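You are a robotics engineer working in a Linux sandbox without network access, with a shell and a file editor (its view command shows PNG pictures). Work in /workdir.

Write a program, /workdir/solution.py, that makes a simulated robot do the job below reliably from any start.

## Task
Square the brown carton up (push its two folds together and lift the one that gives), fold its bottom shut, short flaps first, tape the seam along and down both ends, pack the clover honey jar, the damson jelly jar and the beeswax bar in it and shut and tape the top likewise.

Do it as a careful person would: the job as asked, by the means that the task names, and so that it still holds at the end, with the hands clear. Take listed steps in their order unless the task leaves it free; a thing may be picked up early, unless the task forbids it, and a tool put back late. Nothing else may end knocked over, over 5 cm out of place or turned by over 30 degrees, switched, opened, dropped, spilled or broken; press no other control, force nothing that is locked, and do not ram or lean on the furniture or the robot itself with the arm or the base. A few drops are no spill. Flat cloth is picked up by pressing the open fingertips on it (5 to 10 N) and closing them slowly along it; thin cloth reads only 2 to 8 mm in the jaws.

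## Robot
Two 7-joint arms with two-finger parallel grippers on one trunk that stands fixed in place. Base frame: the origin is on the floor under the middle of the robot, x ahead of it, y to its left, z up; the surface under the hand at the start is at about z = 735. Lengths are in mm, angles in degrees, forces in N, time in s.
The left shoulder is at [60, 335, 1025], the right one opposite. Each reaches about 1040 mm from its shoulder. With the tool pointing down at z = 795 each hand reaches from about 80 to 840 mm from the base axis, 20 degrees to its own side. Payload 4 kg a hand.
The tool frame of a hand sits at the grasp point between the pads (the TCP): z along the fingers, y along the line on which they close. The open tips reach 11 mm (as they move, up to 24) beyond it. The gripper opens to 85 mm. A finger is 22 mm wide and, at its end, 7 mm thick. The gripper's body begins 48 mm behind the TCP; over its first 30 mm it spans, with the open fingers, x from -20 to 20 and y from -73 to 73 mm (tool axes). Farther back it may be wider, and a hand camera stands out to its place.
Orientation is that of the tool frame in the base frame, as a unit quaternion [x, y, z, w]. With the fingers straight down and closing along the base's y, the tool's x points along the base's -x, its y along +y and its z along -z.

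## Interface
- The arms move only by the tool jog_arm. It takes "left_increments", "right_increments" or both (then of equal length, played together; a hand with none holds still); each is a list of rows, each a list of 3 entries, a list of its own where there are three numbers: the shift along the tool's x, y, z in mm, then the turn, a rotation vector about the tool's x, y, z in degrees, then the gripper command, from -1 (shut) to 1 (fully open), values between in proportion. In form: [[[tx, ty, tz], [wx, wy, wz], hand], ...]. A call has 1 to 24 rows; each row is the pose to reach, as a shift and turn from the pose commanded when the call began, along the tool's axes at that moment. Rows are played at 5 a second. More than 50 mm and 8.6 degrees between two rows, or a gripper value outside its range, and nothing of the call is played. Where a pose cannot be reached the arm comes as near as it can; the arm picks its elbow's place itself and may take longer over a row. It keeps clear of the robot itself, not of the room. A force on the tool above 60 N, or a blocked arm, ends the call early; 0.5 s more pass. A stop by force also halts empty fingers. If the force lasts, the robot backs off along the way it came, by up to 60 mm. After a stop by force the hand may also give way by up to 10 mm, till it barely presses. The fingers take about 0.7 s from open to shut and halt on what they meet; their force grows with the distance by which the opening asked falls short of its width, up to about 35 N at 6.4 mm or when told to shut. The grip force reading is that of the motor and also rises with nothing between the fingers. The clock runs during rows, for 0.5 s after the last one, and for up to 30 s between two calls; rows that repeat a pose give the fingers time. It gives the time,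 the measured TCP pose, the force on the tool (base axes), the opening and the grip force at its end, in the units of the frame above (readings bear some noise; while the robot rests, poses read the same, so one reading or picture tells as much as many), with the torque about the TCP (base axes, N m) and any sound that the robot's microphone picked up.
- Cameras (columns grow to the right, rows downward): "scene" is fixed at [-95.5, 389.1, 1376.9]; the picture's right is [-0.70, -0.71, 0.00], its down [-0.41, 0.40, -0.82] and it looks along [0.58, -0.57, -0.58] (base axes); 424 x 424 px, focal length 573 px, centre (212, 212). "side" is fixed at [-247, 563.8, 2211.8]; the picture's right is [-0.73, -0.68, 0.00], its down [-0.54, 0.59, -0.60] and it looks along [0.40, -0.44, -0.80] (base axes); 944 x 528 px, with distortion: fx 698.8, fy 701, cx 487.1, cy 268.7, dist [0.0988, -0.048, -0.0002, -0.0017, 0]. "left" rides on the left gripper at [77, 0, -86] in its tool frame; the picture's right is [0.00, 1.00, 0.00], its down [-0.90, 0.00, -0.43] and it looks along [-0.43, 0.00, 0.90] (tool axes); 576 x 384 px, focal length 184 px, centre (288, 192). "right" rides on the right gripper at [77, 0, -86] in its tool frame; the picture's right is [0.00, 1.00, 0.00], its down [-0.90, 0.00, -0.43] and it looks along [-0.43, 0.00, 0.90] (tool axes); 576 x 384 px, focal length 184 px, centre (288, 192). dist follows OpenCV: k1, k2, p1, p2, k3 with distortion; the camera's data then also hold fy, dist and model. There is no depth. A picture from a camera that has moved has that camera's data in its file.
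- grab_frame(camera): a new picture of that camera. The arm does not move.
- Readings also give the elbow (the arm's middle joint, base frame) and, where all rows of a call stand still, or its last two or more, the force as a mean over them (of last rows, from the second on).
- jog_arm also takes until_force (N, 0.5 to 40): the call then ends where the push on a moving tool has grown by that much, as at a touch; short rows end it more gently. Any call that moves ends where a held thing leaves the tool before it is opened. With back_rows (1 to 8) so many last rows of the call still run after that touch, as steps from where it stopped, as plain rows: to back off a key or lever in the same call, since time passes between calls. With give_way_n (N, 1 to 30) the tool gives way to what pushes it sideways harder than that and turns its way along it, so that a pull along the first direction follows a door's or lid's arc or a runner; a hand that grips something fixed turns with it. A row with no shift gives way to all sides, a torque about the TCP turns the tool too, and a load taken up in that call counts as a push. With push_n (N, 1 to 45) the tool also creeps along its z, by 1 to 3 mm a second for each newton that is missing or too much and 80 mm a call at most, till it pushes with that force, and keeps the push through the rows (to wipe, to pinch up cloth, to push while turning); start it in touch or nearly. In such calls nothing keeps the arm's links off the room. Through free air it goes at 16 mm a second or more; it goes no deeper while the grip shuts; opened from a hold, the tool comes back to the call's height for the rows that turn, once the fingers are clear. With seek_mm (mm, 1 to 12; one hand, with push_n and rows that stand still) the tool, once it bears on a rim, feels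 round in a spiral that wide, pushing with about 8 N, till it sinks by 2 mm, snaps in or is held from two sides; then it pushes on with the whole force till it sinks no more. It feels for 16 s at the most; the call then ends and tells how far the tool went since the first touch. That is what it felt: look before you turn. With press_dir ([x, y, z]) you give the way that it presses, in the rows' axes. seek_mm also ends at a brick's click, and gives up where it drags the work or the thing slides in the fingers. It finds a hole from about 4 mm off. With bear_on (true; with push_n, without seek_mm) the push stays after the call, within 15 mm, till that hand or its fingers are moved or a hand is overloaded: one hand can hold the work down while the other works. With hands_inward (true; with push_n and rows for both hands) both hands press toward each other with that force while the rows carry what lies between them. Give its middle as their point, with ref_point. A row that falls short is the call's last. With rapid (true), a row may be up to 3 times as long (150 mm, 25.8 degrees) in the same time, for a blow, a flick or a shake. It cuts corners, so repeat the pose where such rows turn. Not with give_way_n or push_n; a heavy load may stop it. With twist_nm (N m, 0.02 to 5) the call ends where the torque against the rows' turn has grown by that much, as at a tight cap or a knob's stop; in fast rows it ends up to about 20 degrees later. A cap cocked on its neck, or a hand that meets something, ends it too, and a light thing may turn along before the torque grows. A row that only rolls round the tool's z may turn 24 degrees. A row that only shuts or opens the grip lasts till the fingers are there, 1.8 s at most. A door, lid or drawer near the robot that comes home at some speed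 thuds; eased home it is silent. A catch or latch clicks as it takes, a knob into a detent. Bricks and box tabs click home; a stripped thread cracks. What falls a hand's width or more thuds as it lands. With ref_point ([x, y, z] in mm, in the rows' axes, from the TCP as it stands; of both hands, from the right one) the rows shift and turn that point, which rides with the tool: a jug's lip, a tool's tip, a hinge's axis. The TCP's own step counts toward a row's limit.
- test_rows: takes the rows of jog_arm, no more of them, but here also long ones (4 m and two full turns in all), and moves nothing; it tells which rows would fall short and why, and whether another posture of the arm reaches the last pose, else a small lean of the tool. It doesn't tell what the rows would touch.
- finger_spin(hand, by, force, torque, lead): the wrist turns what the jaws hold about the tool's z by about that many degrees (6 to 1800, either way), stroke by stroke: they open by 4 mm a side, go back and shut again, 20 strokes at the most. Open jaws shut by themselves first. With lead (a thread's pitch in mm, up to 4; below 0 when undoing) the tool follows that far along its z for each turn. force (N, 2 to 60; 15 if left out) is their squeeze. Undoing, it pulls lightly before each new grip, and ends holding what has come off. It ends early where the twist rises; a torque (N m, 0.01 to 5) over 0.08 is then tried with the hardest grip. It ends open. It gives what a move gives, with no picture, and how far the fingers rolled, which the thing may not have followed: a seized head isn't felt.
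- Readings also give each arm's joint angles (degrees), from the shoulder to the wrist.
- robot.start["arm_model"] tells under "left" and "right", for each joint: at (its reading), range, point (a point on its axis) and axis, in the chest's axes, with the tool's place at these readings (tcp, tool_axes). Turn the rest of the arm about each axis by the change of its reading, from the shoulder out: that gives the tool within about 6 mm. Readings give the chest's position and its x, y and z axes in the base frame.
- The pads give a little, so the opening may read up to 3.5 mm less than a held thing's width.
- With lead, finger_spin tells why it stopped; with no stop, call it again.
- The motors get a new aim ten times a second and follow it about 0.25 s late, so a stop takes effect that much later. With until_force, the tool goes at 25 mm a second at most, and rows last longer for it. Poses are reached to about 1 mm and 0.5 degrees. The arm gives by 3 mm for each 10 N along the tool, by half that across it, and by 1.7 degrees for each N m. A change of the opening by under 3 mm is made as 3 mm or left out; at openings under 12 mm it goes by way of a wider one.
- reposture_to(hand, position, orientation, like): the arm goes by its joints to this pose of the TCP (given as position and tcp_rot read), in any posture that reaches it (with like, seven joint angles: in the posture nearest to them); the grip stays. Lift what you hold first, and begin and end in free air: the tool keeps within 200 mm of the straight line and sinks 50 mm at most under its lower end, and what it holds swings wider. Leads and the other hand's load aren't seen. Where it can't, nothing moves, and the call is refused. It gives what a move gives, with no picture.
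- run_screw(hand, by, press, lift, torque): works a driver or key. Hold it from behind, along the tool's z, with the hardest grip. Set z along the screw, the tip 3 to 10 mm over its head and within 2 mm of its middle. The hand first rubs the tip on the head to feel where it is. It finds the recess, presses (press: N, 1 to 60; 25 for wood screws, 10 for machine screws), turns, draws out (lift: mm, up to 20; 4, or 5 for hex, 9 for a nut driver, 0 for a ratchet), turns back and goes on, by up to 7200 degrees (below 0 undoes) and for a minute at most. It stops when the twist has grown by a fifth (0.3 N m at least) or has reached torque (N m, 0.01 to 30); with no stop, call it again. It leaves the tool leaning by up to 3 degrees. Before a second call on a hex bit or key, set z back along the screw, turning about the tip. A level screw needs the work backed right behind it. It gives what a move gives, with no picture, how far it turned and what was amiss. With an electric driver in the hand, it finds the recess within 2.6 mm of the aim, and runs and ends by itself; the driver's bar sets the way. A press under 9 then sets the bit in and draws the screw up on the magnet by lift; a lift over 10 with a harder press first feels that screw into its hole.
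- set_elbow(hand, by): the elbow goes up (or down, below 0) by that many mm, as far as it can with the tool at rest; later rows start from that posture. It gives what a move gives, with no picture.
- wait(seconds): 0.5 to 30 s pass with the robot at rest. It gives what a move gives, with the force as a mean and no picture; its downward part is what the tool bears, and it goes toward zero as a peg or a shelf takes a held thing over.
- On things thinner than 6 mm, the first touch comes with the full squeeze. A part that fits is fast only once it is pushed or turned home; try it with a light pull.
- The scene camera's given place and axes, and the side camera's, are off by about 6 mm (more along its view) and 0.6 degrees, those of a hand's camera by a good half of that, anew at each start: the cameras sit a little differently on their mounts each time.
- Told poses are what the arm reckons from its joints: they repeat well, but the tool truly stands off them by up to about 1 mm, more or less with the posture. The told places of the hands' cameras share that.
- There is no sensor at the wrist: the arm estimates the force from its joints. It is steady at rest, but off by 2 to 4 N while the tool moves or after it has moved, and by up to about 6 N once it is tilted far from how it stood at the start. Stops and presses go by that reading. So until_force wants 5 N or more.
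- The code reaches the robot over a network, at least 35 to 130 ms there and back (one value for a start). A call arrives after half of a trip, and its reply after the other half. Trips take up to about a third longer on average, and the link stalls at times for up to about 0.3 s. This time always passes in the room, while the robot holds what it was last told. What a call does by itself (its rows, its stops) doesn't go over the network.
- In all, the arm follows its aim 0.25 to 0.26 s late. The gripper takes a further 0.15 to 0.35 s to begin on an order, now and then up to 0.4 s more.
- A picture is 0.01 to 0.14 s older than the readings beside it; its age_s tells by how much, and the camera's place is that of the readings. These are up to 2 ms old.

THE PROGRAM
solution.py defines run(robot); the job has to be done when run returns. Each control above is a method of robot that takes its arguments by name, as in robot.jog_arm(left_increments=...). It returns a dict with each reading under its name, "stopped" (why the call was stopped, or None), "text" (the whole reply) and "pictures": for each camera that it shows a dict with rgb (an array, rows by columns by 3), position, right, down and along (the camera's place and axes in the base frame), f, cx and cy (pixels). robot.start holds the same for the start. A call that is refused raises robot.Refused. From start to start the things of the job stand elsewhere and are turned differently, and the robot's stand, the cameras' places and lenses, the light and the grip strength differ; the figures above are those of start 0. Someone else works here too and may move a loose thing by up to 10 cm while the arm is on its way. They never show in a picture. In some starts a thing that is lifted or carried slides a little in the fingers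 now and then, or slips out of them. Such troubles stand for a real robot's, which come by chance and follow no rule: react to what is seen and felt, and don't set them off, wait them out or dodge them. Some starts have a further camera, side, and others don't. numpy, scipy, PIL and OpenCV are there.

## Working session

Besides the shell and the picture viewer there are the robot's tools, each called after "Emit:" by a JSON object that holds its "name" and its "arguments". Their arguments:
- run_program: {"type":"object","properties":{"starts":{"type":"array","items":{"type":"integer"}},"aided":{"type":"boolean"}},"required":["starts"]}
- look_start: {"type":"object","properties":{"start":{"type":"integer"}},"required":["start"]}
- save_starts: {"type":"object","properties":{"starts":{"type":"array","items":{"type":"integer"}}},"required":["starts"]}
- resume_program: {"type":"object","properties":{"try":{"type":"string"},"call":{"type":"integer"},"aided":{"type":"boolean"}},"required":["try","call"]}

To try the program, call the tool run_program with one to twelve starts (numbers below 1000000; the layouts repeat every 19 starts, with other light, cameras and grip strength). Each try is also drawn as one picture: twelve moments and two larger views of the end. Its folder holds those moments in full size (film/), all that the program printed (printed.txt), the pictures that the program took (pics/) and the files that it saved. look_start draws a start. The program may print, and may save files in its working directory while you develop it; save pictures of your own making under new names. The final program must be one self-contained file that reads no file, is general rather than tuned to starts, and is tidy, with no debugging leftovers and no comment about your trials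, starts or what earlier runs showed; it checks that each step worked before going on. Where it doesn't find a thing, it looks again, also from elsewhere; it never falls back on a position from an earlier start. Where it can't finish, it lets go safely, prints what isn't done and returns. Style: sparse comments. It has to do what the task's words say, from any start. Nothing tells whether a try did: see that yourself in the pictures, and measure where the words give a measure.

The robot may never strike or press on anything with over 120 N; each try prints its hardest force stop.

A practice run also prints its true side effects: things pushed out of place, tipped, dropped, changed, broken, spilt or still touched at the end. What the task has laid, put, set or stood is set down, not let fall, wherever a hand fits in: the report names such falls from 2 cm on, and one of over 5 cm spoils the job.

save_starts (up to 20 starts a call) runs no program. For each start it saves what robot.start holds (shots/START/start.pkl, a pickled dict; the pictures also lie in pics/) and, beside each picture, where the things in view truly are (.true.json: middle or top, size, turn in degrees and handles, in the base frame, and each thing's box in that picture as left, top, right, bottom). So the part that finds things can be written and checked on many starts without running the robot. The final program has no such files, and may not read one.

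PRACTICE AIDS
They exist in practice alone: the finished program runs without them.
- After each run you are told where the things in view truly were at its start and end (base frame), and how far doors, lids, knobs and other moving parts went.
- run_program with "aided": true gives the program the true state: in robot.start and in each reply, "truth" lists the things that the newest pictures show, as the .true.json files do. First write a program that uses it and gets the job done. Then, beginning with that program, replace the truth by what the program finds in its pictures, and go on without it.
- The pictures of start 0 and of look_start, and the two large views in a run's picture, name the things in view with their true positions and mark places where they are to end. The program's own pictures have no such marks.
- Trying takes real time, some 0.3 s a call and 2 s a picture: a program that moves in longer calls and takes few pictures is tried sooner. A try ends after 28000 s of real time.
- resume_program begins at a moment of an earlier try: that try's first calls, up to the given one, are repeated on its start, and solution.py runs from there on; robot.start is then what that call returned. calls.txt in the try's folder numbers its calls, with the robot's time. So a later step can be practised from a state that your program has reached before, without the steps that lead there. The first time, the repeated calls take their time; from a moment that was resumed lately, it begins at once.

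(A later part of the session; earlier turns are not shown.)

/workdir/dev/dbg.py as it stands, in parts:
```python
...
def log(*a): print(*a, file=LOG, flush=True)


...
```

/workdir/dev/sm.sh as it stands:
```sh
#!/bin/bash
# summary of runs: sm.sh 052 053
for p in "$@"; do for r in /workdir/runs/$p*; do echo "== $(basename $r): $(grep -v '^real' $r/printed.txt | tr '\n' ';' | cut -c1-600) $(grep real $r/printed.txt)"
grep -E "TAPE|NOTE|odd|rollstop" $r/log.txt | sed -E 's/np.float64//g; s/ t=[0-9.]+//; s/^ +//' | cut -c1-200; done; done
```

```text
truly, parts that move: brown carton back top flap turns from 90 (shut) to 0 (open) degrees: 0 at the start, -0.6 to 90.3 on the way, 90.3 at the end; brown carton back wall turns from 90 (shut) to 0 (open) degrees: 178 at the start, 47.1 to 178 on the way, 92.5 at the end; brown carton front top flap turns from 90 (shut) to 0 (open) degrees: 0 at the start, 0 to 90.9 on the way, 90.3 at the end; brown carton left top flap turns from 90 (shut) to 0 (open) degrees: 0 at the start, 0 to 110.4 on the way, 90 at the end; brown carton left wall turns from 90 (shut) to 0 (open) degrees: 2 at the start, 2 to 132.9 on the way, 87.5 at the end; brown carton back bottom flap turns from 90 (shut) to 0 (open) degrees: 0 at the start, 0 to 90.3 on the way, 90 at the end; brown carton front bottom flap turns from 90 (shut) to 0 (open) degrees: 0 at the start, 0 to 90.3 on the way, 90 at the end; brown carton left bottom flap turns from 90 (shut) to 0 (open) degrees: 0 at the start, 0 to 148.7 on the way, 89.7 at the end
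Done.
real 1407

start 5: the program ran to its end; ended at 925 s after 423 calls; force stops 0; side effects: none; picture: runs/055_start5/film.png
truly, at the start (base frame, mm): brown carton middle [497.0, -128.0, 737.0], turned -84.0 degrees; clover honey jar middle [581.0, 99.0, 768.0], turned -84.0 degrees; brown carton inside top [453.0, -133.0, 813.0], turned -84.0 degrees; damson jelly jar middle [664.0, 55.0, 768.0], turned 117.0 degrees; beeswax bar middle [481.0, 190.0, 747.0], turned 5.0 degrees; brown carton back wall middle [514.0, -277.0, 746.0], turned to 178.0 degrees (shut 90.0, open 0.0); brown carton back bottom flap middle [425.0, -287.0, 746.0], turned to 0.0 degrees (shut 90.0, open 0.0); brown carton back top flap middle [602.0, -267.0, 746.0], turned to 0.0 degrees (shut 90.0, open 0.0); brown carton right wall middle [518.0, -312.0, 739.0], turned to 2.0 degrees (shut 90.0, open 0.0); brown carton left wall middle [494.0, -93.0, 743.0], turned to 2.0 degrees (shut 90.0, open 0.0); brown carton front bottom flap middle [409.0, -138.0, 737.0], turned to 0.0 degrees (shut 90.0, open 0.0); brown carton right bottom flap middle [433.0, -321.0, 739.0], turned to -0.0 degrees (shut 90.0, open 0.0); brown carton front top flap middle [586.0, -118.0, 737.0], turned to 0.0 degrees (shut 90.0, open 0.0); brown carton left bottom flap middle [409.0, -102.0, 743.0], turned to 0.0 degrees (shut 90.0, open 0.0); brown carton right top flap middle [602.0, -303.0, 739.0], turned to -0.0 degrees (shut 90.0, open 0.0); brown carton left top flap middle [578.0, -84.0, 743.0], turned to 0.0 degrees (shut 90.0, open 0.0)
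truly, at the end (base frame, mm): brown carton middle [523.0, -174.0, 787.0], turned -66.0 degrees; clover honey jar middle [423.0, -140.0, 775.0], turned 15.0 degrees; brown carton inside top [453.0, -204.0, 743.0], turned -66.0 degrees; damson jelly jar middle [483.0, -277.0, 775.0], turned 125.0 degrees; beeswax bar middle [454.0, -210.0, 754.0], turned -66.0 degrees; brown carton right top flap middle [482.0, -275.0, 834.0], turned to 90.0 degrees (shut 90.0, open 0.0); red tape gun middle [519.0, -522.0, 764.0], turned -4.0 degrees; brown carton right wall middle [498.0, -310.0, 787.0], turned to 87.5 degrees (shut 90.0, open 0.0); brown carton back top flap middle [420.0, -226.0, 838.0], turned to 90.3 degrees (shut 90.0, open 0.0); brown carton left top flap middle [426.0, -139.0, 834.0], turned to 90.0 degrees (shut 90.0, open 0.0); brown carton front top flap middle [488.0, -189.0, 838.0], turned to 90.3 degrees (shut 90.0, open 0.0); brown carton left wall middle [409.0, -105.0, 787.0], turned to 87.5 degrees (shut 90.0, open 0.0); brown carton back wall middle [385.0, -241.0, 787.0], turned to 92.5 degrees (shut 90.0, open 0.0); brown carton right bottom flap middle [482.0, -275.0, 740.0], turned to 89.7 degrees (shut 90.0, open 0.0); brown carton back bottom flap middle [420.0, -226.0, 737.0], turned to 90.0 degrees (shut 90.0, open 0.0); brown carton left bottom flap middle [426.0, -139.0, 740.0], turned to 89.7 degrees (shut 90.0, open 0.0)
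truly, parts that move: brown carton back wall turns from 90 (shut) to 0 (open) degrees: 178 at the start, 48.3 to 178 on the way, 92.5 at the end; brown carton back bottom flap turns from 90 (shut) to 0 (open) degrees: 0 at the start, -0.2 to 90.4 on the way, 90 at the end; brown carton back top flap turns from 90 (shut) to 0 (open) degrees: 0 at the start, -0.3 to 90.3 on the way, 90.3 at the end; brown carton right wall turns from 90 (shut) to 0 (open) degrees: 2 at the start, 2 to 131.7 on the way, 87.5 at the end; brown carton left wall turns from 90 (shut) to 0 (open) degrees: 2 at the start, 2 to 131.7 on the way, 87.5 at the end; brown carton front bottom flap turns from 90 (shut) to 0 (open) degrees: 0 at the start, -0.2 to 90.4 on the way, 90 at the end; brown carton right bottom flap turns from 90 (shut) to 0 (open) degrees: -0 at the start, -0.7 to 148.8 on the way, 89.7 at the end; brown carton front top flap turns from 90 (shut) to 0 (open) degrees: 0 at the start, 0 to 90.9 on the way, 90.3 at the end
Done.
real 1335

start 7: the program ran to its end; ended at 994 s after 455 calls; force stops 0; side effects: none; picture: runs/055_start7/film.png
truly, at the start (base frame, mm): brown carton middle [412.0, -151.0, 737.0], turned -90.0 degrees; clover honey jar middle [482.0, 173.0, 768.0], turned -95.0 degrees; brown carton inside top [367.0, -151.0, 813.0], turned -90.0 degrees; damson jelly jar middle [558.0, 68.0, 768.0], turned 1.0 degrees; beeswax bar middle [346.0, 61.0, 747.0], turned 84.0 degrees; brown carton back top flap middle [500.0, -302.0, 746.0], turned to 0.0 degrees (shut 90.0, open 0.0); brown carton back wall middle [411.0, -301.0, 746.0], turned to 178.0 degrees (shut 90.0, open 0.0); brown carton back bottom flap middle [322.0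, -300.0, 746.0], turned to 0.0 degrees (shut 90.0, open 0.0); brown carton front top flap middle [501.0, -152.0, 737.0], turned to 0.0 degrees (shut 90.0, open 0.0); brown carton left top flap middle [497.0, -117.0, 743.0], turned to 0.0 degrees (shut 90.0, open 0.0); brown carton left wall middle [412.0, -116.0, 743.0], turned to 2.0 degrees (shut 90.0, open 0.0); red tape gun middle [444.0, -513.0, 764.0], turned 5.0 degrees; brown carton front bottom flap middle [323.0, -150.0, 737.0], turned to 0.0 degrees (shut 90.0, open 0.0); brown carton left bottom flap middle [327.0, -115.0, 743.0], turned to 0.0 degrees (shut 90.0, open 0.0); carton leaflet middle [759.0, -200.0, 868.0], turned -90.0 degrees
truly, at the end (base frame, mm): brown carton middle [515.0, -175.0, 787.0], turned -66.0 degrees; clover honey jar middle [415.0, -140.0, 775.0], turned -87.0 degrees; brown carton inside top [445.0, -206.0, 743.0], turned -66.0 degrees; damson jelly jar middle [475.0, -277.0, 775.0], turned 10.0 degrees; beeswax bar middle [445.0, -208.0, 754.0], turned 114.0 degrees; brown carton right top flap middle [475.0, -275.0, 834.0], turned to 90.0 degrees (shut 90.0, open 0.0); red tape gun middle [445.0, -513.0, 764.0], turned 5.0 degrees; brown carton right wall middle [491.0, -309.0, 787.0], turned to 88.9 degrees (shut 90.0, open 0.0); brown carton back top flap middle [411.0, -224.0, 838.0], turned to 90.3 degrees (shut 90.0, open 0.0); brown carton left top flap middle [416.0, -139.0, 834.0], turned to 90.0 degrees (shut 90.0, open 0.0); brown carton front top flap middle [480.0, -190.0, 838.0], turned to 90.3 degrees (shut 90.0, open 0.0); brown carton left wall middle [400.0, -105.0, 787.0], turned to 88.9 degrees (shut 90.0, open 0.0); brown carton back wall middle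 [376.0, -239.0, 787.0], turned to 91.1 degrees (shut 90.0, open 0.0); brown carton back bottom flap middle [411.0, -224.0, 737.0], turned to 90.0 degrees (shut 90.0, open 0.0); brown carton left bottom flap middle [416.0, -139.0, 740.0], turned to 89.7 degrees (shut 90.0, open 0.0); brown carton front bottom flap middle [480.0, -190.0, 737.0], turned to 90.0 degrees (shut 90.0, open 0.0)
truly, parts that move: brown carton back top flap turns from 90 (shut) to 0 (open) degrees: 0 at the start, -0.1 to 90.3 on the way, 90.3 at the end; brown carton back wall turns from 90 (shut) to 0 (open) degrees: 178 at the start, 45.4 to 178 on the way, 91.1 at the end; brown carton back bottom flap turns from 90 (shut) to 0 (open) degrees: 0 at the start, 0 to 90.3 on the way, 90 at the end; brown carton front top flap turns from 90 (shut) to 0 (open) degrees: 0 at the start, 0 to 91.3 on the way, 90.3 at the end; brown carton left top flap turns from 90 (shut) to 0 (open) degrees: 0 at the start, 0 to 110.3 on the way, 90 at the end; brown carton left wall turns from 90 (shut) to 0 (open) degrees: 2 at the start, 2 to 134.6 on the way, 88.9 at the end; brown carton front bottom flap turns from 90 (shut) to 0 (open) degrees: 0 at the start, 0 to 90.3 on the way, 90 at the end; brown carton left bottom flap turns from 90 (shut) to 0 (open) degrees: 0 at the start, 0 to 149.5 on the way, 89.7 at the end
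Done.
real 1356

start 8: the program ran to its end; ended at 991 s after 443 calls; force stops 0; side effects: none; picture: runs/055_start8/film.png
truly, at the start (base frame, mm): brown carton middle [345.0, -27.0, 737.0], turned -76.0 degrees; clover honey jar middle [443.0, 163.0, 768.0], turned -12.0 degrees; brown carton inside top [302.0, -38.0, 813.0], turned -76.0 degrees; damson jelly jar middle [595.0, -20.0, 768.0], turned -171.0 degrees; beeswax bar middle [561.0, 97.0, 747.0], turned 168.0 degrees; brown carton back top flap middle [468.0, -151.0, 746.0], turned to 0.0 degrees (shut 90.0, open 0.0); brown carton back wall middle [382.0, -172.0, 746.0], turned to 178.0 degrees (shut 90.0, open 0.0); carton leaflet middle [748.0, -127.0, 868.0], turned -92.0 degrees; brown carton back bottom flap middle [295.0, -194.0, 746.0], turned to 0.0 degrees (shut 90.0, open 0.0); brown carton left top flap middle [419.0, 28.0, 743.0], turned to 0.0 degrees (shut 90.0, open 0.0); brown carton front top flap middle [431.0, -5.0, 737.0], turned to 0.0 degrees (shut 90.0, open 0.0); brown carton left wall middle [337.0, 7.0, 743.0], turned to 2.0 degrees (shut 90.0, open 0.0); brown carton left bottom flap middle [254.0, -13.0, 743.0], turned to 0.0 degrees (shut 90.0, open 0.0); brown carton front bottom flap middle [259.0, -48.0, 737.0], turned to 0.0 degrees (shut 90.0, open 0.0); red tape gun middle [568.0, -547.0, 764.0], turned 5.0 degrees
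truly, at the end (base frame, mm): brown carton middle [509.0, -177.0, 787.0], turned -67.0 degrees; clover honey jar middle [412.0, -142.0, 775.0], turned -4.0 degrees; brown carton inside top [438.0, -206.0, 743.0], turned -67.0 degrees; damson jelly jar middle [471.0, -279.0, 775.0], turned -163.0 degrees; beeswax bar middle [440.0, -210.0, 754.0], turned 113.0 degrees; brown carton right top flap middle [467.0, -278.0, 834.0], turned to 90.0 degrees (shut 90.0, open 0.0); brown carton right wall middle [483.0, -313.0, 787.0], turned to 87.5 degrees (shut 90.0, open 0.0); red tape gun middle [569.0, -547.0, 764.0], turned 5.0 degrees; brown carton back top flap middle [405.0, -227.0, 838.0], turned to 90.3 degrees (shut 90.0, open 0.0); brown carton front top flap middle [474.0, -192.0, 838.0], turned to 90.3 degrees (shut 90.0, open 0.0); brown carton left top flap middle [412.0, -141.0, 834.0], turned to 90.0 degrees (shut 90.0, open 0.0); brown carton back wall middle [370.0, -242.0, 787.0], turned to 92.5 degrees (shut 90.0, open 0.0); brown carton left wall middle [396.0, -106.0, 787.0], turned to 87.5 degrees (shut 90.0, open 0.0); brown carton back bottom flap middle [405.0, -227.0, 737.0], turned to 90.0 degrees (shut 90.0, open 0.0); brown carton left bottom flap middle [412.0, -141.0, 740.0], turned to 89.7 degrees (shut 90.0, open 0.0); brown carton front bottom flap middle [474.0, -192.0, 737.0], turned to 90.0 degrees (shut 90.0, open 0.0)
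truly, parts that move: brown carton back top flap turns from 90 (shut) to 0 (open) degrees: 0 at the start, -0.5 to 90.3 on the way, 90.3 at the end; brown carton back wall turns from 90 (shut) to 0 (open) degrees: 178 at the start, 47.8 to 178 on the way, 92.5 at the end; brown carton back bottom flap turns from 90 (shut) to 0 (open) degrees: 0 at the start, 0 to 90.4 on the way, 90 at the end; brown carton left top flap turns from 90 (shut) to 0 (open) degrees: 0 at the start, 0 to 110 on the way, 90 at the end; brown carton front top flap turns from 90 (shut) to 0 (open) degrees: 0 at the start, -0.1 to 90.9 on the way, 90.3 at the end; brown carton left wall turns from 90 (shut) to 0 (open) degrees: 2 at the start, 2 to 132.2 on the way, 87.5 at the end; brown carton left bottom flap turns from 90 (shut) to 0 (open) degrees: 0 at the start, -0.1 to 148.3 on the way, 89.7 at the end; brown carton front bottom flap turns from 90 (shut) to 0 (open) degrees: 0 at the start, 0 to 90.4 on the way, 90 at the end
Done.
real 1389

start 10: the program ran to its end; ended at 978 s after 441 calls; force stops 0; side effects: none; picture: runs/055_start10/film.png
truly, at the start (base frame, mm): brown carton middle [417.0, -99.0, 737.0], turned -63.0 degrees; clover honey jar middle [469.0, 111.0, 768.0], turned 164.0 degrees; brown carton inside top [378.0, -119.0, 813.0], turned -63.0 degrees; damson jelly jar middle [293.0, 125.0, 768.0], turned 174.0 degrees; beeswax bar middle [527.0, 252.0, 747.0], turned 30.0 degrees; brown carton back wall middle [486.0, -232.0, 746.0], turned to 178.0 degrees (shut 90.0, open 0.0); brown carton back top flap middle [565.0, -192.0, 746.0], turned to 0.0 degrees (shut 90.0, open 0.0); brown carton back bottom flap middle [406.0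, -273.0, 746.0], turned to 0.0 degrees (shut 90.0, open 0.0); brown carton left top flap middle [477.0, -29.0, 743.0], turned to 0.0 degrees (shut 90.0, open 0.0); brown carton front top flap middle [496.0, -58.0, 737.0], turned to 0.0 degrees (shut 90.0, open 0.0); carton leaflet middle [759.0, -150.0, 868.0], turned -90.0 degrees; brown carton left wall middle [401.0, -68.0, 743.0], turned to 2.0 degrees (shut 90.0, open 0.0); brown carton front bottom flap middle [338.0, -139.0, 737.0], turned to 0.0 degrees (shut 90.0, open 0.0); brown carton left bottom flap middle [326.0, -106.0, 743.0], turned to 0.0 degrees (shut 90.0, open 0.0); red tape gun middle [511.0, -469.0, 764.0], turned 3.0 degrees
truly, at the end (base frame, mm): brown carton middle [515.0, -172.0, 787.0], turned -66.0 degrees; clover honey jar middle [417.0, -139.0, 775.0], turned 173.0 degrees; brown carton inside top [445.0, -203.0, 743.0], turned -66.0 degrees; damson jelly jar middle [478.0, -275.0, 775.0], turned -177.0 degrees; beeswax bar middle [447.0, -207.0, 754.0], turned 114.0 degrees; brown carton right top flap middle [475.0, -274.0, 834.0], turned to 90.0 degrees (shut 90.0, open 0.0); red tape gun middle [511.0, -470.0, 764.0], turned 3.0 degrees; brown carton right wall middle [491.0, -308.0, 787.0], turned to 87.6 degrees (shut 90.0, open 0.0); brown carton back top flap middle [412.0, -224.0, 838.0], turned to 90.3 degrees (shut 90.0, open 0.0); brown carton left top flap middle [418.0, -138.0, 834.0], turned to 90.0 degrees (shut 90.0, open 0.0); brown carton front top flap middle [480.0, -188.0, 838.0], turned to 90.3 degrees (shut 90.0, open 0.0); brown carton left wall middle [401.0, -104.0, 787.0], turned to 87.6 degrees (shut 90.0, open 0.0); brown carton back wall middle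 [377.0, -240.0, 787.0], turned to 92.4 degrees (shut 90.0, open 0.0); brown carton back bottom flap middle [412.0, -224.0, 737.0], turned to 90.0 degrees (shut 90.0, open 0.0); brown carton left bottom flap middle [418.0, -138.0, 740.0], turned to 89.7 degrees (shut 90.0, open 0.0); brown carton front bottom flap middle [480.0, -188.0, 737.0], turned to 90.0 degrees (shut 90.0, open 0.0)
truly, parts that move: brown carton back wall turns from 90 (shut) to 0 (open) degrees: 178 at the start, 46.1 to 178 on the way, 92.4 at the end; brown carton back top flap turns from 90 (shut) to 0 (open) degrees: 0 at the start, 0 to 90.3 on the way, 90.3 at the end; brown carton back bottom flap turns from 90 (shut) to 0 (open) degrees: 0 at the start, 0 to 90.3 on the way, 90 at the end; brown carton left top flap turns from 90 (shut) to 0 (open) degrees: 0 at the start, 0 to 110.2 on the way, 90 at the end; brown carton front top flap turns from 90 (shut) to 0 (open) degrees: 0 at the start, 0 to 90.9 on the way, 90.3 at the end; brown carton left wall turns from 90 (shut) to 0 (open) degrees: 2 at the start, 2 to 133.9 on the way, 87.6 at the end; brown carton front bottom flap turns from 90 (shut) to 0 (open) degrees: 0 at the start, 0 to 90.3 on the way, 90 at the end; brown carton left bottom flap turns from 90 (shut) to 0 (open) degrees: 0 at the start, 0 to 148.2 on the way, 89.7 at the end
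Done.
real 1398

start 11: the program ran to its end; ended at 869 s after 391 calls; force stops 0; side effects: none; picture: runs/055_start11/film.png
truly, at the start (base frame, mm): brown carton middle [480.0, -205.0, 737.0], turned -90.0 degrees; clover honey jar middle [343.0, 15.0, 768.0], turned 177.0 degrees; brown carton inside top [435.0, -205.0, 813.0], turned -90.0 degrees; damson jelly jar middle [483.0, 87.0, 768.0], turned 68.0 degrees; beeswax bar middle [649.0, 0.0, 747.0], turned 41.0 degrees; brown carton back wall middle [480.0, -355.0, 746.0], turned to 178.0 degrees (shut 90.0, open 0.0); brown carton back bottom flap middle [391.0, -355.0, 746.0], turned to 0.0 degrees (shut 90.0, open 0.0); brown carton right wall middle [480.0, -390.0, 739.0], turned to 2.0 degrees (shut 90.0, open 0.0); brown carton right bottom flap middle [395.0, -390.0, 739.0], turned to -0.0 degrees (shut 90.0, open 0.0); brown carton back top flap middle [569.0, -355.0, 746.0], turned to 0.0 degrees (shut 90.0, open 0.0); brown carton front bottom flap middle [391.0, -205.0, 737.0], turned to 0.0 degrees (shut 90.0, open 0.0); brown carton left wall middle [480.0, -170.0, 743.0], turned to 2.0 degrees (shut 90.0, open 0.0); brown carton left bottom flap middle [395.0, -170.0, 743.0], turned to 0.0 degrees (shut 90.0, open 0.0); brown carton right top flap middle [565.0, -390.0, 739.0], turned to -0.0 degrees (shut 90.0, open 0.0); brown carton front top flap middle [569.0, -205.0, 737.0], turned to 0.0 degrees (shut 90.0, open 0.0); brown carton left top flap middle [565.0, -170.0, 743.0], turned to 0.0 degrees (shut 90.0, open 0.0)
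truly, at the end (base frame, mm): brown carton middle [516.0, -173.0, 787.0], turned -66.0 degrees; clover honey jar middle [414.0, -138.0, 775.0], turned -175.0 degrees; brown carton inside top [445.0, -204.0, 743.0], turned -66.0 degrees; damson jelly jar middle [475.0, -275.0, 775.0], turned 78.0 degrees; beeswax bar middle [444.0, -207.0, 754.0], turned -66.0 degrees; brown carton right top flap middle [475.0, -274.0, 834.0], turned to 90.0 degrees (shut 90.0, open 0.0); brown carton right wall middle [491.0, -309.0, 787.0], turned to 88.2 degrees (shut 90.0, open 0.0); red tape gun middle [492.0, -612.0, 764.0], turned 5.0 degrees; brown carton back top flap middle [412.0, -224.0, 838.0], turned to 90.3 degrees (shut 90.0, open 0.0); brown carton left top flap middle [417.0, -138.0, 834.0], turned to 90.0 degrees (shut 90.0, open 0.0); brown carton front top flap middle [481.0, -189.0, 838.0], turned to 90.3 degrees (shut 90.0, open 0.0); brown carton left wall middle [401.0, -104.0, 787.0], turned to 88.2 degrees (shut 90.0, open 0.0); brown carton back wall middle [377.0, -239.0, 787.0], turned to 91.8 degrees (shut 90.0, open 0.0); brown carton right bottom flap middle [475.0, -274.0, 740.0], turned to 89.7 degrees (shut 90.0, open 0.0); brown carton back bottom flap middle [412.0, -224.0, 737.0], turned to 90.0 degrees (shut 90.0, open 0.0); brown carton left bottom flap middle [417.0, -138.0, 740.0], turned to 89.7 degrees (shut 90.0, open 0.0)
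truly, parts that move: brown carton back wall turns from 90 (shut) to 0 (open) degrees: 178 at the start, 45.9 to 178 on the way, 91.8 at the end; brown carton back bottom flap turns from 90 (shut) to 0 (open) degrees: 0 at the start, 0 to 90.3 on the way, 90 at the end; brown carton right wall turns from 90 (shut) to 0 (open) degrees: 2 at the start, 2 to 134.1 on the way, 88.2 at the end; brown carton right bottom flap turns from 90 (shut) to 0 (open) degrees: -0 at the start, -0 to 148.6 on the way, 89.7 at the end; brown carton back top flap turns from 90 (shut) to 0 (open) degrees: 0 at the start, -0.1 to 90.3 on the way, 90.3 at the end; brown carton front bottom flap turns from 90 (shut) to 0 (open) degrees: 0 at the start, 0 to 90.3 on the way, 90 at the end; brown carton left wall turns from 90 (shut) to 0 (open) degrees: 2 at the start, 2 to 134.1 on the way, 88.2 at the end; brown carton left bottom flap turns from 90 (shut) to 0 (open) degrees: 0 at the start, 0 to 148.5 on the way, 89.7 at the end
Done.
real 1300

start 13: the program ran to its end; ended at 982 s after 470 calls; force stops 0; side effects: none; picture: runs/055_start13/film.png
truly, at the start (base frame, mm): brown carton middle [472.0, -126.0, 737.0], turned -116.0 degrees; clover honey jar middle [563.0, 66.0, 768.0], turned -37.0 degrees; brown carton inside top [432.0, -106.0, 813.0], turned -116.0 degrees; damson jelly jar middle [414.0, 99.0, 768.0], turned 169.0 degrees; beeswax bar middle [667.0, 196.0, 747.0], turned -54.0 degrees; brown carton back top flap middle [486.0, -300.0, 746.0], turned to 0.0 degrees (shut 90.0, open 0.0); brown carton back wall middle [406.0, -261.0, 746.0], turned to 178.0 degrees (shut 90.0, open 0.0); brown carton front top flap middle [552.0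, -165.0, 737.0], turned to 0.0 degrees (shut 90.0, open 0.0); brown carton left top flap middle [564.0, -132.0, 743.0], turned to 0.0 degrees (shut 90.0, open 0.0); brown carton right top flap middle [467.0, -330.0, 739.0], turned to -0.0 degrees (shut 90.0, open 0.0); brown carton left wall middle [487.0, -94.0, 743.0], turned to 2.0 degrees (shut 90.0, open 0.0); brown carton back bottom flap middle [326.0, -222.0, 746.0], turned to 0.0 degrees (shut 90.0, open 0.0); brown carton front bottom flap middle [392.0, -87.0, 737.0], turned to 0.0 degrees (shut 90.0, open 0.0); brown carton left bottom flap middle [411.0, -57.0, 743.0], turned to 0.0 degrees (shut 90.0, open 0.0); carton leaflet middle [746.0, -117.0, 868.0], turned -82.0 degrees; red tape gun middle [531.0, -538.0, 764.0], turned -14.0 degrees
truly, at the end (base frame, mm): brown carton middle [515.0, -173.0, 787.0], turned -66.0 degrees; clover honey jar middle [413.0, -139.0, 775.0], turned 37.0 degrees; brown carton inside top [444.0, -204.0, 743.0], turned -66.0 degrees; damson jelly jar middle [475.0, -278.0, 775.0], turned 178.0 degrees; beeswax bar middle [444.0, -208.0, 754.0], turned -66.0 degrees; brown carton right top flap middle [474.0, -275.0, 834.0], turned to 90.0 degrees (shut 90.0, open 0.0); red tape gun middle [531.0, -539.0, 764.0], turned -14.0 degrees; brown carton right wall middle [490.0, -309.0, 787.0], turned to 87.5 degrees (shut 90.0, open 0.0); brown carton back top flap middle [412.0, -225.0, 838.0], turned to 90.3 degrees (shut 90.0, open 0.0); brown carton left top flap middle [418.0, -139.0, 834.0], turned to 90.0 degrees (shut 90.0, open 0.0); brown carton front top flap middle [480.0, -188.0, 838.0], turned to 90.3 degrees (shut 90.0, open 0.0); brown carton left wall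 middle [401.0, -104.0, 787.0], turned to 87.5 degrees (shut 90.0, open 0.0); brown carton back wall middle [377.0, -240.0, 787.0], turned to 92.5 degrees (shut 90.0, open 0.0); brown carton back bottom flap middle [412.0, -225.0, 737.0], turned to 90.0 degrees (shut 90.0, open 0.0); brown carton left bottom flap middle [418.0, -139.0, 740.0], turned to 89.7 degrees (shut 90.0, open 0.0); brown carton front bottom flap middle [480.0, -188.0, 737.0], turned to 90.0 degrees (shut 90.0, open 0.0)
truly, parts that move: brown carton back top flap turns from 90 (shut) to 0 (open) degrees: 0 at the start, 0 to 90.3 on the way, 90.3 at the end; brown carton back wall turns from 90 (shut) to 0 (open) degrees: 178 at the start, 48 to 178 on the way, 92.5 at the end; brown carton front top flap turns from 90 (shut) to 0 (open) degrees: 0 at the start, 0 to 90.9 on the way, 90.3 at the end; brown carton left top flap turns from 90 (shut) to 0 (open) degrees: 0 at the start, 0 to 110.6 on the way, 90 at the end; brown carton right top flap turns from 90 (shut) to 0 (open) degrees: -0 at the start, -0 to 110.9 on the way, 90 at the end; brown carton left wall turns from 90 (shut) to 0 (open) degrees: 2 at the start, 2 to 132 on the way, 87.5 at the end; brown carton back bottom flap turns from 90 (shut) to 0 (open) degrees: 0 at the start, -0.7 to 90.3 on the way, 90 at the end; brown carton front bottom flap turns from 90 (shut) to 0 (open) degrees: 0 at the start, -0.7 to 90.3 on the way, 90 at the end
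Done.
real 1451

start 16: the program ran to its end; ended at 261 s after 144 calls; force stops 0; side effects: none; picture: runs/055_start16/film.png
truly, at the start (base frame, mm): clover honey jar middle [325.0, 24.0, 768.0], turned 59.0 degrees; brown carton inside top [441.0, -212.0, 813.0], turned -126.0 degrees; damson jelly jar middle [532.0, 102.0, 768.0], turned 0.0 degrees; beeswax bar middle [440.0, -16.0, 747.0], turned -23.0 degrees; brown carton back wall middle [390.0, -360.0, 746.0], turned to 178.0 degrees (shut 90.0, open 0.0); brown carton back top flap middle [462.0, -412.0, 746.0], turned to 0.0 degrees (shut 90.0, open 0.0); brown carton back bottom flap middle [318.0, -308.0, 746.0], turned to 0.0 degrees (shut 90.0, open 0.0); brown carton left wall middle [498.0, -210.0, 743.0], turned to 2.0 degrees (shut 90.0, open 0.0); brown carton front top flap middle [550.0, -290.0, 737.0], turned to 0.0 degrees (shut 90.0, open 0.0); brown carton left top flap middle [567.0, -259.0, 743.0], turned to 0.0 degrees (shut 90.0, open 0.0); brown carton front bottom flap middle [406.0, -186.0, 737.0], turned to 0.0 degrees (shut 90.0, open 0.0); brown carton left bottom flap middle [429.0, -160.0, 743.0], turned to 0.0 degrees (shut 90.0, open 0.0); red tape gun middle [464.0, -550.0, 764.0], turned 22.0 degrees; carton leaflet middle [779.0, -277.0, 868.0], turned -91.0 degrees
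truly, at the end (base frame, mm): clover honey jar middle [420.0, 175.0, 768.0], turned 59.0 degrees; brown carton inside top [441.0, -212.0, 813.0], turned -126.0 degrees; damson jelly jar middle [532.0, 102.0, 768.0], turned 0.0 degrees; beeswax bar middle [540.0, 235.0, 747.0], turned -23.0 degrees; red tape gun middle [465.0, -549.0, 764.0], turned 22.0 degrees; brown carton back top flap middle [462.0, -412.0, 746.0], turned to 0.0 degrees (shut 90.0, open 0.0); brown carton back wall middle [390.0, -360.0, 746.0], turned to 178.0 degrees (shut 90.0, open 0.0); brown carton front top flap middle [550.0, -290.0, 737.0], turned to 0.0 degrees (shut 90.0, open 0.0); brown carton back bottom flap middle [318.0, -308.0, 746.0], turned to 0.0 degrees (shut 90.0, open 0.0); brown carton left top flap middle [567.0, -259.0, 743.0], turned to 0.0 degrees (shut 90.0, open 0.0); brown carton left wall middle [498.0, -210.0, 743.0], turned to 2.0 degrees (shut 90.0, open 0.0); brown carton left bottom flap middle [429.0, -160.0, 743.0], turned to 0.0 degrees (shut 90.0, open 0.0); carton leaflet middle [779.0, -277.0, 868.0], turned -91.0 degrees; brown carton front bottom flap middle [406.0, -186.0, 737.0], turned to 0.0 degrees (shut 90.0, open 0.0)
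truly, parts that move: brown carton back wall turns from 90 (shut) to 0 (open) degrees: 178 at the start, 178 to 178 on the way, 178 at the end; brown carton back top flap turns from 90 (shut) to 0 (open) degrees: 0 at the start, 0 to 0 on the way, 0 at the end; brown carton back bottom flap turns from 90 (shut) to 0 (open) degrees: 0 at the start, 0 to 0 on the way, 0 at the end; brown carton left wall turns from 90 (shut) to 0 (open) degrees: 2 at the start, 2 to 2 on the way, 2 at the end; brown carton front top flap turns from 90 (shut) to 0 (open) degrees: 0 at the start, 0 to 0 on the way, 0 at the end; brown carton left top flap turns from 90 (shut) to 0 (open) degrees: 0 at the start, 0 to 0 on the way, 0 at the end; brown carton front bottom flap turns from 90 (shut) to 0 (open) degrees: 0 at the start, 0 to 0 on the way, 0 at the end; brown carton left bottom flap turns from 90 (shut) to 0 (open) degrees: 0 at the start, 0 to 0 on the way, 0 at the end
Trouble at "make room": stopped in row 11 (left hand): the held thing left the tool; the commanded pose is now the measured one
Trouble at "open the carton": the left hand is out of reach
Trouble at "open the carton": the left hand is out of reach
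Not done: open the carton, square it up, fold the bottom, tape the bottom, turn the carton upright, pack the clover honey jar, pack the damson jelly jar, pack the beeswax bar, fold the top, tape the top
real 277

start 17: the program ran to its end; ended at 529 s after 242 calls; force stops 0; side effects: none; picture: runs/055_start17/film.png
truly, at the start (base frame, mm): brown carton middle [612.0, -71.0, 737.0], turned -95.0 degrees; clover honey jar middle [412.0, 215.0, 768.0], turned -101.0 degrees; brown carton inside top [568.0, -67.0, 813.0], turned -95.0 degrees; damson jelly jar middle [498.0, 113.0, 768.0], turned 60.0 degrees; beeswax bar middle [643.0, 248.0, 747.0], turned 86.0 degrees; brown carton back bottom flap middle [510.0, -212.0, 746.0], turned to 0.0 degrees (shut 90.0, open 0.0); brown carton front bottom flap middle [524.0, -63.0, 737.0], turned to 0.0 degrees (shut 90.0, open 0.0); brown carton left bottom flap middle [531.0, -28.0, 743.0], turned to 0.0 degrees (shut 90.0, open 0.0); brown carton right bottom flap middle [511.0, -247.0, 739.0], turned to -0.0 degrees (shut 90.0, open 0.0); brown carton back wall middle [599.0, -220.0, 746.0], turned to 178.0 degrees (shut 90.0, open 0.0); brown carton left wall middle [615.0, -36.0, 743.0], turned to 2.0 degrees (shut 90.0, open 0.0); brown carton right wall middle [596.0, -255.0, 739.0], turned to 2.0 degrees (shut 90.0, open 0.0); brown carton back top flap middle [687.0, -228.0, 746.0], turned to 0.0 degrees (shut 90.0, open 0.0); brown carton left top flap middle [700.0, -43.0, 743.0], turned to 0.0 degrees (shut 90.0, open 0.0); brown carton front top flap middle [700.0, -79.0, 737.0], turned to 0.0 degrees (shut 90.0, open 0.0); brown carton right top flap middle [680.0,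 -263.0, 739.0], turned to -0.0 degrees (shut 90.0, open 0.0)
truly, at the end (base frame, mm): brown carton middle [455.0, -248.0, 890.0], turned -77.0 degrees; clover honey jar middle [412.0, 215.0, 768.0], turned -101.0 degrees; brown carton inside top [499.0, -238.0, 814.0], turned -77.0 degrees; damson jelly jar middle [498.0, 113.0, 768.0], turned 60.0 degrees; beeswax bar middle [643.0, 248.0, 747.0], turned 86.0 degrees; brown carton right wall middle [480.0, -360.0, 814.0], turned to 87.6 degrees (shut 90.0, open 0.0); brown carton right top flap middle [397.0, -378.0, 814.0], turned to -0.0 degrees (shut 90.0, open 0.0); brown carton front top flap middle [368.0, -267.0, 890.0], turned to 0.7 degrees (shut 90.0, open 0.0); brown carton right bottom flap middle [517.0, -312.0, 812.0], turned to 90.0 degrees (shut 90.0, open 0.0); brown carton front bottom flap middle [504.0, -237.0, 852.0], turned to 90.3 degrees (shut 90.0, open 0.0); red tape gun middle [541.0, -431.0, 764.0], turned 13.0 degrees; brown carton back bottom flap middle [506.0, -243.0, 775.0], turned to 90.3 degrees (shut 90.0, open 0.0); brown carton left wall middle [431.0, -141.0, 813.0], turned to 87.6 degrees (shut 90.0, open 0.0); brown carton left bottom flap middle [485.0, -168.0, 815.0], turned to 90.0 degrees (shut 90.0, open 0.0); brown carton back wall middle [456.0, -254.0, 737.0], turned to 92.4 degrees (shut 90.0, open 0.0); brown carton back top flap middle [370.0, -273.0, 737.0], turned to 0.6 degrees (shut 90.0, open 0.0)
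truly, parts that move: brown carton back bottom flap turns from 90 (shut) to 0 (open) degrees: 0 at the start, 0 to 90.3 on the way, 90.3 at the end; brown carton front bottom flap turns from 90 (shut) to 0 (open) degrees: 0 at the start, 0 to 90.3 on the way, 90.3 at the end; brown carton left bottom flap turns from 90 (shut) to 0 (open) degrees: 0 at the start, 0 to 148.1 on the way, 90 at the end; brown carton right bottom flap turns from 90 (shut) to 0 (open) degrees: -0 at the start, -0 to 149.5 on the way, 90 at the end; brown carton back wall turns from 90 (shut) to 0 (open) degrees: 178 at the start, 45.6 to 178 on the way, 92.4 at the end; brown carton left wall turns from 90 (shut) to 0 (open) degrees: 2 at the start, 2 to 134.4 on the way, 87.6 at the end; brown carton right wall turns from 90 (shut) to 0 (open) degrees: 2 at the start, 2 to 134.4 on the way, 87.6 at the end; brown carton back top flap turns from 90 (shut) to 0 (open) degrees: 0 at the start, -0.4 to 0.9 on the way, 0.6 at the end
Trouble at "turn the carton upright": the carton does not stand as it should
Trouble at "turn the carton upright": the carton does not stand upright
Not done: turn the carton upright, pack the clover honey jar, pack the damson jelly jar, pack the beeswax bar, fold the top, tape the top
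real 758

start 18: the program ran to its end; ended at 562 s after 272 calls; force stops 0; side effects: none; picture: runs/055_start18/film.png
truly, at the start (base frame, mm): brown carton middle [412.0, -56.0, 737.0], turned -63.0 degrees; clover honey jar middle [483.0, 136.0, 768.0], turned 15.0 degrees; brown carton inside top [372.0, -76.0, 813.0], turned -63.0 degrees; damson jelly jar middle [612.0, 239.0, 768.0], turned -117.0 degrees; beeswax bar middle [598.0, 31.0, 747.0], turned 172.0 degrees; brown carton back wall middle [479.0, -190.0, 746.0], turned to 178.0 degrees (shut 90.0, open 0.0); brown carton back bottom flap middle [400.0, -230.0, 746.0], turned to 0.0 degrees (shut 90.0, open 0.0); brown carton right wall middle [495.0, -221.0, 739.0], turned to 2.0 degrees (shut 90.0, open 0.0); brown carton back top flap middle [558.0, -150.0, 746.0], turned to 0.0 degrees (shut 90.0, open 0.0); brown carton left wall middle [396.0, -24.0, 743.0], turned to 2.0 degrees (shut 90.0, open 0.0); brown carton right bottom flap middle [419.0, -259.0, 739.0], turned to -0.0 degrees (shut 90.0, open 0.0); brown carton front bottom flap middle [332.0, -96.0, 737.0], turned to 0.0 degrees (shut 90.0, open 0.0); brown carton left bottom flap middle [320.0, -63.0, 743.0], turned to 0.0 degrees (shut 90.0, open 0.0); brown carton left top flap middle [472.0, 14.0, 743.0], turned to 0.0 degrees (shut 90.0, open 0.0); brown carton right top flap middle [571.0, -183.0, 739.0], turned to -0.0 degrees (shut 90.0, open 0.0); brown carton front top flap middle [491.0, -16.0, 737.0], turned to 0.0 degrees (shut 90.0, open 0.0)
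truly, at the end (base frame, mm): brown carton middle [348.0, -179.0, 861.0], turned -58.0 degrees; clover honey jar middle [483.0, 136.0, 768.0], turned 15.0 degrees; brown carton inside top [413.0, -138.0, 906.0], turned -58.0 degrees; damson jelly jar middle [612.0, 239.0, 768.0], turned -117.0 degrees; beeswax bar middle [619.0, 115.0, 747.0], turned 172.0 degrees; brown carton left bottom flap middle [374.0, -79.0, 908.0], turned to 90.0 degrees (shut 90.0, open 0.0); brown carton left wall middle [355.0, -46.0, 861.0], turned to 87.7 degrees (shut 90.0, open 0.0); brown carton back bottom flap middle [449.0, -122.0, 912.0], turned to 90.3 degrees (shut 90.0, open 0.0); brown carton back wall middle [481.0, -101.0, 861.0], turned to 92.3 degrees (shut 90.0, open 0.0); red tape gun middle [492.0, -424.0, 764.0], turned 27.0 degrees; brown carton right bottom flap middle [455.0, -202.0, 908.0], turned to 90.0 degrees (shut 90.0, open 0.0); brown carton right wall middle [474.0, -235.0, 861.0], turned to 87.7 degrees (shut 90.0, open 0.0); brown carton front bottom flap middle [380.0, -158.0, 912.0], turned to 90.3 degrees (shut 90.0, open 0.0); brown carton left top flap middle [355.0, -46.0, 777.0], turned to 0.1 degrees (shut 90.0, open 0.0); brown carton right top flap middle [474.0, -234.0, 777.0], turned to 0.5 degrees (shut 90.0, open 0.0); brown carton back top flap middle [480.0, -102.0, 773.0], turned to 0.9 degrees (shut 90.0, open 0.0)
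truly, parts that move: brown carton back wall turns from 90 (shut) to 0 (open) degrees: 178 at the start, 46.3 to 178 on the way, 92.3 at the end; brown carton back bottom flap turns from 90 (shut) to 0 (open) degrees: 0 at the start, 0 to 90.3 on the way, 90.3 at the end; brown carton right wall turns from 90 (shut) to 0 (open) degrees: 2 at the start, 2 to 133.7 on the way, 87.7 at the end; brown carton back top flap turns from 90 (shut) to 0 (open) degrees: 0 at the start, -0.4 to 0.9 on the way, 0.9 at the end; brown carton left wall turns from 90 (shut) to 0 (open) degrees: 2 at the start, 2 to 133.7 on the way, 87.7 at the end; brown carton right bottom flap turns from 90 (shut) to 0 (open) degrees: -0 at the start, -0 to 149.2 on the way, 90 at the end; brown carton front bottom flap turns from 90 (shut) to 0 (open) degrees: 0 at the start, 0 to 90.3 on the way, 90.3 at the end; brown carton left bottom flap turns from 90 (shut) to 0 (open) degrees: 0 at the start, 0 to 149.5 on the way, 90 at the end
Trouble at "tape the bottom": stopped in row 9 (right hand): the held thing left the tool; the commanded pose is now the measured one
Trouble at "tape the bottom": the left hand is out of reach
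Not done: tape the bottom, turn the carton upright, pack the clover honey jar, pack the damson jelly jar, pack the beeswax bar, fold the top, tape the top
real 792
```

```bash
cd /workdir/dev; cp ../solution.py ../sol055.py; ./sm.sh 055 | sed -E 's/; the commanded pose is now the measured one//g; s/: the held thing left the tool/ LOST/g' | cut -c1-220
```

```text
== 055_start1: Done.; real 1416
NOTE ['left hand out of reach, approached as far as the arm can: row 6 (row 6: joint 6, 7 at its end (1 is at the shoulder); short by 3.0 mm and 1.0 degrees)']
[odd] n=1
NOTE ['left hand out of reach, approached as far as the arm can: row 1 (row 1: joint 6, 7 at its end (1 is at the shoulder); short by 28.0 mm and 0.0 degrees)']
[odd] n=3
[TAPE [(1.0), (1.0), (1.0)]] n=186
[rollstop stopped in row 6 (left hand) LOST] n=194
[TAPE [(1.0), (1.0), (1.0)]] n=403
== 055_start10: Done.; real 1398
[TAPE [(1.0), (1.0), (1.0)]] n=204
[TAPE [(1.0), (1.0), (1.0)]] n=418
== 055_start11: Done.; real 1300
[TAPE [(1.0), (1.0), (1.0)]] n=181
[TAPE [(1.0), (1.0), (1.0)]] n=390
== 055_start13: Done.; real 1451
[TAPE [(1.0), (1.0), (1.0)]] n=224
[TAPE [(1.0), (1.0), (1.0)]] n=446
== 055_start16: Trouble at "make room": stopped in row 11 (left hand) LOST;Trouble at "open the carton": the left hand is out of reach;Trouble at "open the carton": the left hand is out of reach;Not done: open the carton
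NOTE ['left hand out of reach, approached as far as the arm can: row 9 (row 9: joint 4 at its end (1 is at the shoulder); short by 13.0 mm and 4.0 degrees)']
NOTE ['right hand out of reach, approached as far as the arm can: row 5 (row 5: joint 6 at its end (1 is at the shoulder); short by 10.0 mm and 6.0 degrees)']
[odd] n=106
NOTE ['left hand out of reach, approached as far as the arm can: row 9 (row 9: joint 4 at its end (1 is at the shoulder); short by 13.0 mm and 4.0 degrees)']
NOTE ['right hand out of reach, approached as far as the arm can: row 6 (row 6: joint 6 at its end (1 is at the shoulder); short by 11.0 mm and 6.0 degrees)']
== 055_start17: Trouble at "turn the carton upright": the carton does not stand as it should;Trouble at "turn the carton upright": the carton does not stand upright;Not done: turn the carton upright, pack the clover hone
[odd] n=171
[TAPE [(1.0), (1.0), (1.0)]] n=187
== 055_start18: Trouble at "tape the bottom": stopped in row 9 (right hand) LOST;Trouble at "tape the bottom": the left hand is out of reach;Not done: tape the bottom, turn the carton upright, pack the clover honey jar, 
NOTE ['left hand out of reach, approached as far as the arm can: row 22 (row 22: joint 4 at its end (1 is at the shoulder); short by 34.0 mm and 2.0 degrees)']
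NOTE ['left hand out of reach, approached as far as the arm can: row 2 (row 2: joint 4 at its end (1 is at the shoulder); short by 9.0 mm and 0.0 degrees)']
[odd] n=246
== 055_start3: Trouble at "pack the beeswax bar": the beeswax bar is not at its place in the carton;Trouble at "pack the beeswax bar": the beeswax bar could not be gripped;Not done: pack the beeswax bar, fold the top, ta
[TAPE [(1.0), (1.0), (1.0)]] n=219
[rollstop stopped in row 3 (right hand) LOST] n=241
[odd] n=422
== 055_start4: Done.; real 1407
[TAPE [(1.0), (1.0), (1.0)]] n=237
[TAPE [(1.0), (1.0), (1.0)]] n=448
== 055_start5: Done.; real 1335
[TAPE [(1.0), (1.0), (1.0)]] n=184
[TAPE [(1.0), (1.0), (1.0)]] n=400
== 055_start7: Done.; real 1356
[TAPE [(1.0), (1.0), (1.0)]] n=218
[TAPE [(1.0), (1.0), (1.0)]] n=432
== 055_start8: Done.; real 1389
[TAPE [(1.0), (1.0), (1.0)]] n=202
[rollstop stopped in row 7 (right hand) LOST] n=225
[TAPE [(1.0), (1.0), (1.0)]] n=420
```

```bash
cd /workdir/dev; cat > lg.sh <<'EOF'
#!/bin/bash
# lg.sh RUN 'from' 'to' : compact log
awk "/$2/,/${3:-XXXX}/" /workdir/runs/$1*/log.txt | grep -v "^  File\|^    \|^Trace\|^$" | sed -E 's/; the commanded pose.*//; s/np.float64//g; s/ST([0-9]+) ([a-z]+=-?[0-9]+ )*/ST\1 /; s/  +/ /g; s/ T \[[^]]*\]//' | cut -c1-${4:-200}
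EOF
chmod +x lg.sh; ./lg.sh 055_start18 'STEP tape the bottom' | sed -E 's/\| clover.*\| red/| red/' | head -42; ./lg.sh 055_start16 'STEP make room' 'STEP open' | grep -B6 -A4 trouble | sed -E 's/\| brown[^|]*//'
```

```text
[STEP tape the bottom #5] t=302.2 n=135
 ST20 | box [ 441.5 -208. 861. ] 26.3 | brown [372, -240, 861] -64 90 | red [525, -608, 764] 25 0
 find tape gun 524.9 -608.6 25.3 sk 0.0 fits 1.00 seen 1.00
 ST21 | box [ 441.5 -208. 861. ] 26.3 | brown [372, -240, 861] -64 90 | clover [483, 136, 768] 15 0 | damson [612, 239, 768] -117 0 | beeswax [619, 115, 747] 172 0
 find carton 441.7 -208.9 26.4 sk -2.9 fits 0.96 seen 1.00 folds [53.9 53. ]
 ST22 | box [ 441.5 -208. 861. ] 26.3 | brown [372, -240, 861] -64 90 | red [525, -608, 764] 25 0
 find tape gun 525.3 -608.5 25.4 sk 0.0 fits 1.00 seen 1.00
 ST23 | box [ 441.5 -208. 861. ] 26.3 | red [525, -608, 764] 25 0
[again tape gun 1.6 0.89 0.79] t=320.0 n=147
 r [ 493.1 -642.8 864.2] lag [0.2 0.2 0.2] F [ 2.1 -0.2 3.6] 85.2 -78 46 -28 101 -42 39 118
[gripped] t=329.4 n=150
 r [ 493.7 -643.3 764. ] lag [ 0.8 -0.3 0. ] F [ 2.1 -1.4 1.8] 22.4 -79 60 -30 101 -43 29 128
[straddle] t=341.0 n=155
 l [ 402.2 -129.5 934.6] lag [ 0.7 -1.3 8.4] F [-2. 2.8 11.6] 60.4 31 26 -23 115 8 1 8
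[missing 1.1 free [0.6 0.4] aim [-119.5 -56. ] roller [ 0.7 -124.3 -57.7]] t=354.1 n=160
 r [ 553.3 -433.9 994.2] lag [ 1. -2.5 0.3] F [ 5.7 -6.9 -2.6] 22.4 -76 89 -116 97 58 69 169
[missing 0.1 free [0.6 0.4] aim [-118.3 -56. ] roller [ 0.4 -124.1 -57.7]] t=354.9 n=161
 r [ 552.9 -433.5 994.5] lag [ 1.2 -3.2 0.6] F [ 5.3 -7.5 -2.9] 22.4 -76 89 -116 97 59 69 169
[upA roller [ 0.4 -124.4 -14.3]] t=357.2 n=162 rip rip
 r [ 553.1 -433.3 1038.2] lag [ 1.4 -3. 0.3] F [ 4.4 -7.1 -3.9] 22.4 -75 85 -119 94 56 72 168
[missing 0.8 free [0.6 0.4] aim [-100. 7.5] roller [ 0.4 -98.1 12.1]] t=368.0 n=165 rip
 r [ 510.1 -346.3 1105. ] lag [ 0.3 -0.3 3.9] F [ 2.6 -3.4 6.2] 22.4 -76 63 -124 110 64 65 153
[half roller [ 0.5 -25.9 11.8]] t=372.0 n=166 rip rip rip
 r [ 459.6 -244.3 1112.6] lag [0.3 0. 4.4] F [ 3.7 -3.2 5.8] 22.4 -73 44 -129 122 69 59 133
[mid roller [ 0.1 39.3 11.7]] t=382.8 n=170 rip rip
 r [ 421.3 -168.7 1112.9] lag [-0.3 -0.2 4.2] F [ 2.7 -2.4 9.9] 22.4 -68 29 -132 124 68 58 120
[elbow roller [-0.6 40. 11.8]] t=384.9 n=171
 r [ 420.8 -168.6 1113. ] lag [-0.8 -0.1 4.3] F [ 3.1 -1.8 8.8] 22.4 -38 46 -132 124 79 90 108
[endtop roller [ -0.6 101.4 11.6]] t=388.2 n=172 rip rip
 r [ 380.8 -88.1 1109.8] lag [-0.3 -1.1 3.6] F [ 2.6 -4.1 7.5] 22.4 -18 28 -114 120 75 86 100
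[missing 1.3 free [0.7 0.3] aim [119.5 -7. ] roller [ -0.1 124.8 -9.3]] t=396.8 n=175 rip
 r [ 331.3 11.4 1047.2] lag [-1.8 1.9 0.1] F [ 1.2 2.6 -2.7] 22.4 57 33 -47 110 74 100 96
[missing 1.0 free [0.7 0.3] aim [118. -7.] roller [ -0. 123.7 -9.1]] t=397.6 n=176
 r [ 332.4 10.2 1047.8] lag [-1.4 2. 0.7] F [ 0.2 3.6 -3.4] 22.4 57 33 -47 110 74 100 96
[wallB roller [ 0.1 123.6 -58. ]] t=400.1 n=177 rip
 r [332.5 10.2 998.9] lag [-1.3 2. 0.8] F [-0.9 3.8 -2.8] 22.4 59 38 -45 113 76 98 88
[cut-40 roller [ 0. 124.4 -58.3]] t=402.3 n=178 snap
 r [ 346.2 -18. 1020.5] lag [-1.8 2.4 -0.4] F [ 2.8 2.1 -4.1] 22.4 47 26 -50 119 74 86 88
[up roller [ 0.8 176.3 44.1]] t=409.4 n=181
 r [ 336.8 -10.8 1139.1] lag [-8.2 3.7 3.8] F [-14.4 -3.4 1. ] 22.4 29 4 -56 109 59 70 111
[elbow roller [ 0.6 174.9 44.4]] t=412.1 n=182
 r [ 337.6 -12.1 1139.4] lag [-7.4 2.4 4.1] F [-14.5 -2.2 1.7] 22.4 16 36 -104 109 79 110 95
 find beeswax bar 439.9 -16.3 -23.2 sk -0.0 fits 1.00 seen 1.00
 ST11 | clover [420, 175, 768] 59 0 | damson [532, 102, 768] 0 0 | beeswax [440, -16, 747] -23 0 | red [464, -550, 764] 22 0
[again beeswax bar 0.3 0.99 1.00] t=61.4 n=42
 l [439.5 -16.2 862.9] lag [-0.4 0.1 -0.1] F [-0.4 0.5 1.2] 84.8 30 40 -21 87 16 56 -32
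[gripped] t=70.5 n=45
 l [439.6 -15.9 763.4] lag [-0.3 0.4 0.4] F [-0.9 -1. 1.3] 42.0 32 49 -17 92 20 43 -35
[trouble] t=73.8 n=46
 l [440.2 -16.3 846.8] lag [0. 0. 0.] F [-2.4 -1.7 0.7] 35.6 30 41 -20 88 16 53 -32
 r [ 522.9 -379.9 1065.1] lag [0. 0. 0.] F [ 0.6 -1.9 0.6] 85.2 -26 24 -31 75 12 84 -4
 ST12 | clover [420, 175, 768] 59 0 | damson [532, 102, 768] 0 0 | beeswax [439, -16, 747] -23 0 | red [464, -550, 764] 22 0
<run_path>.Trouble: stopped in row 11 (left hand): the held thing left the tool
```

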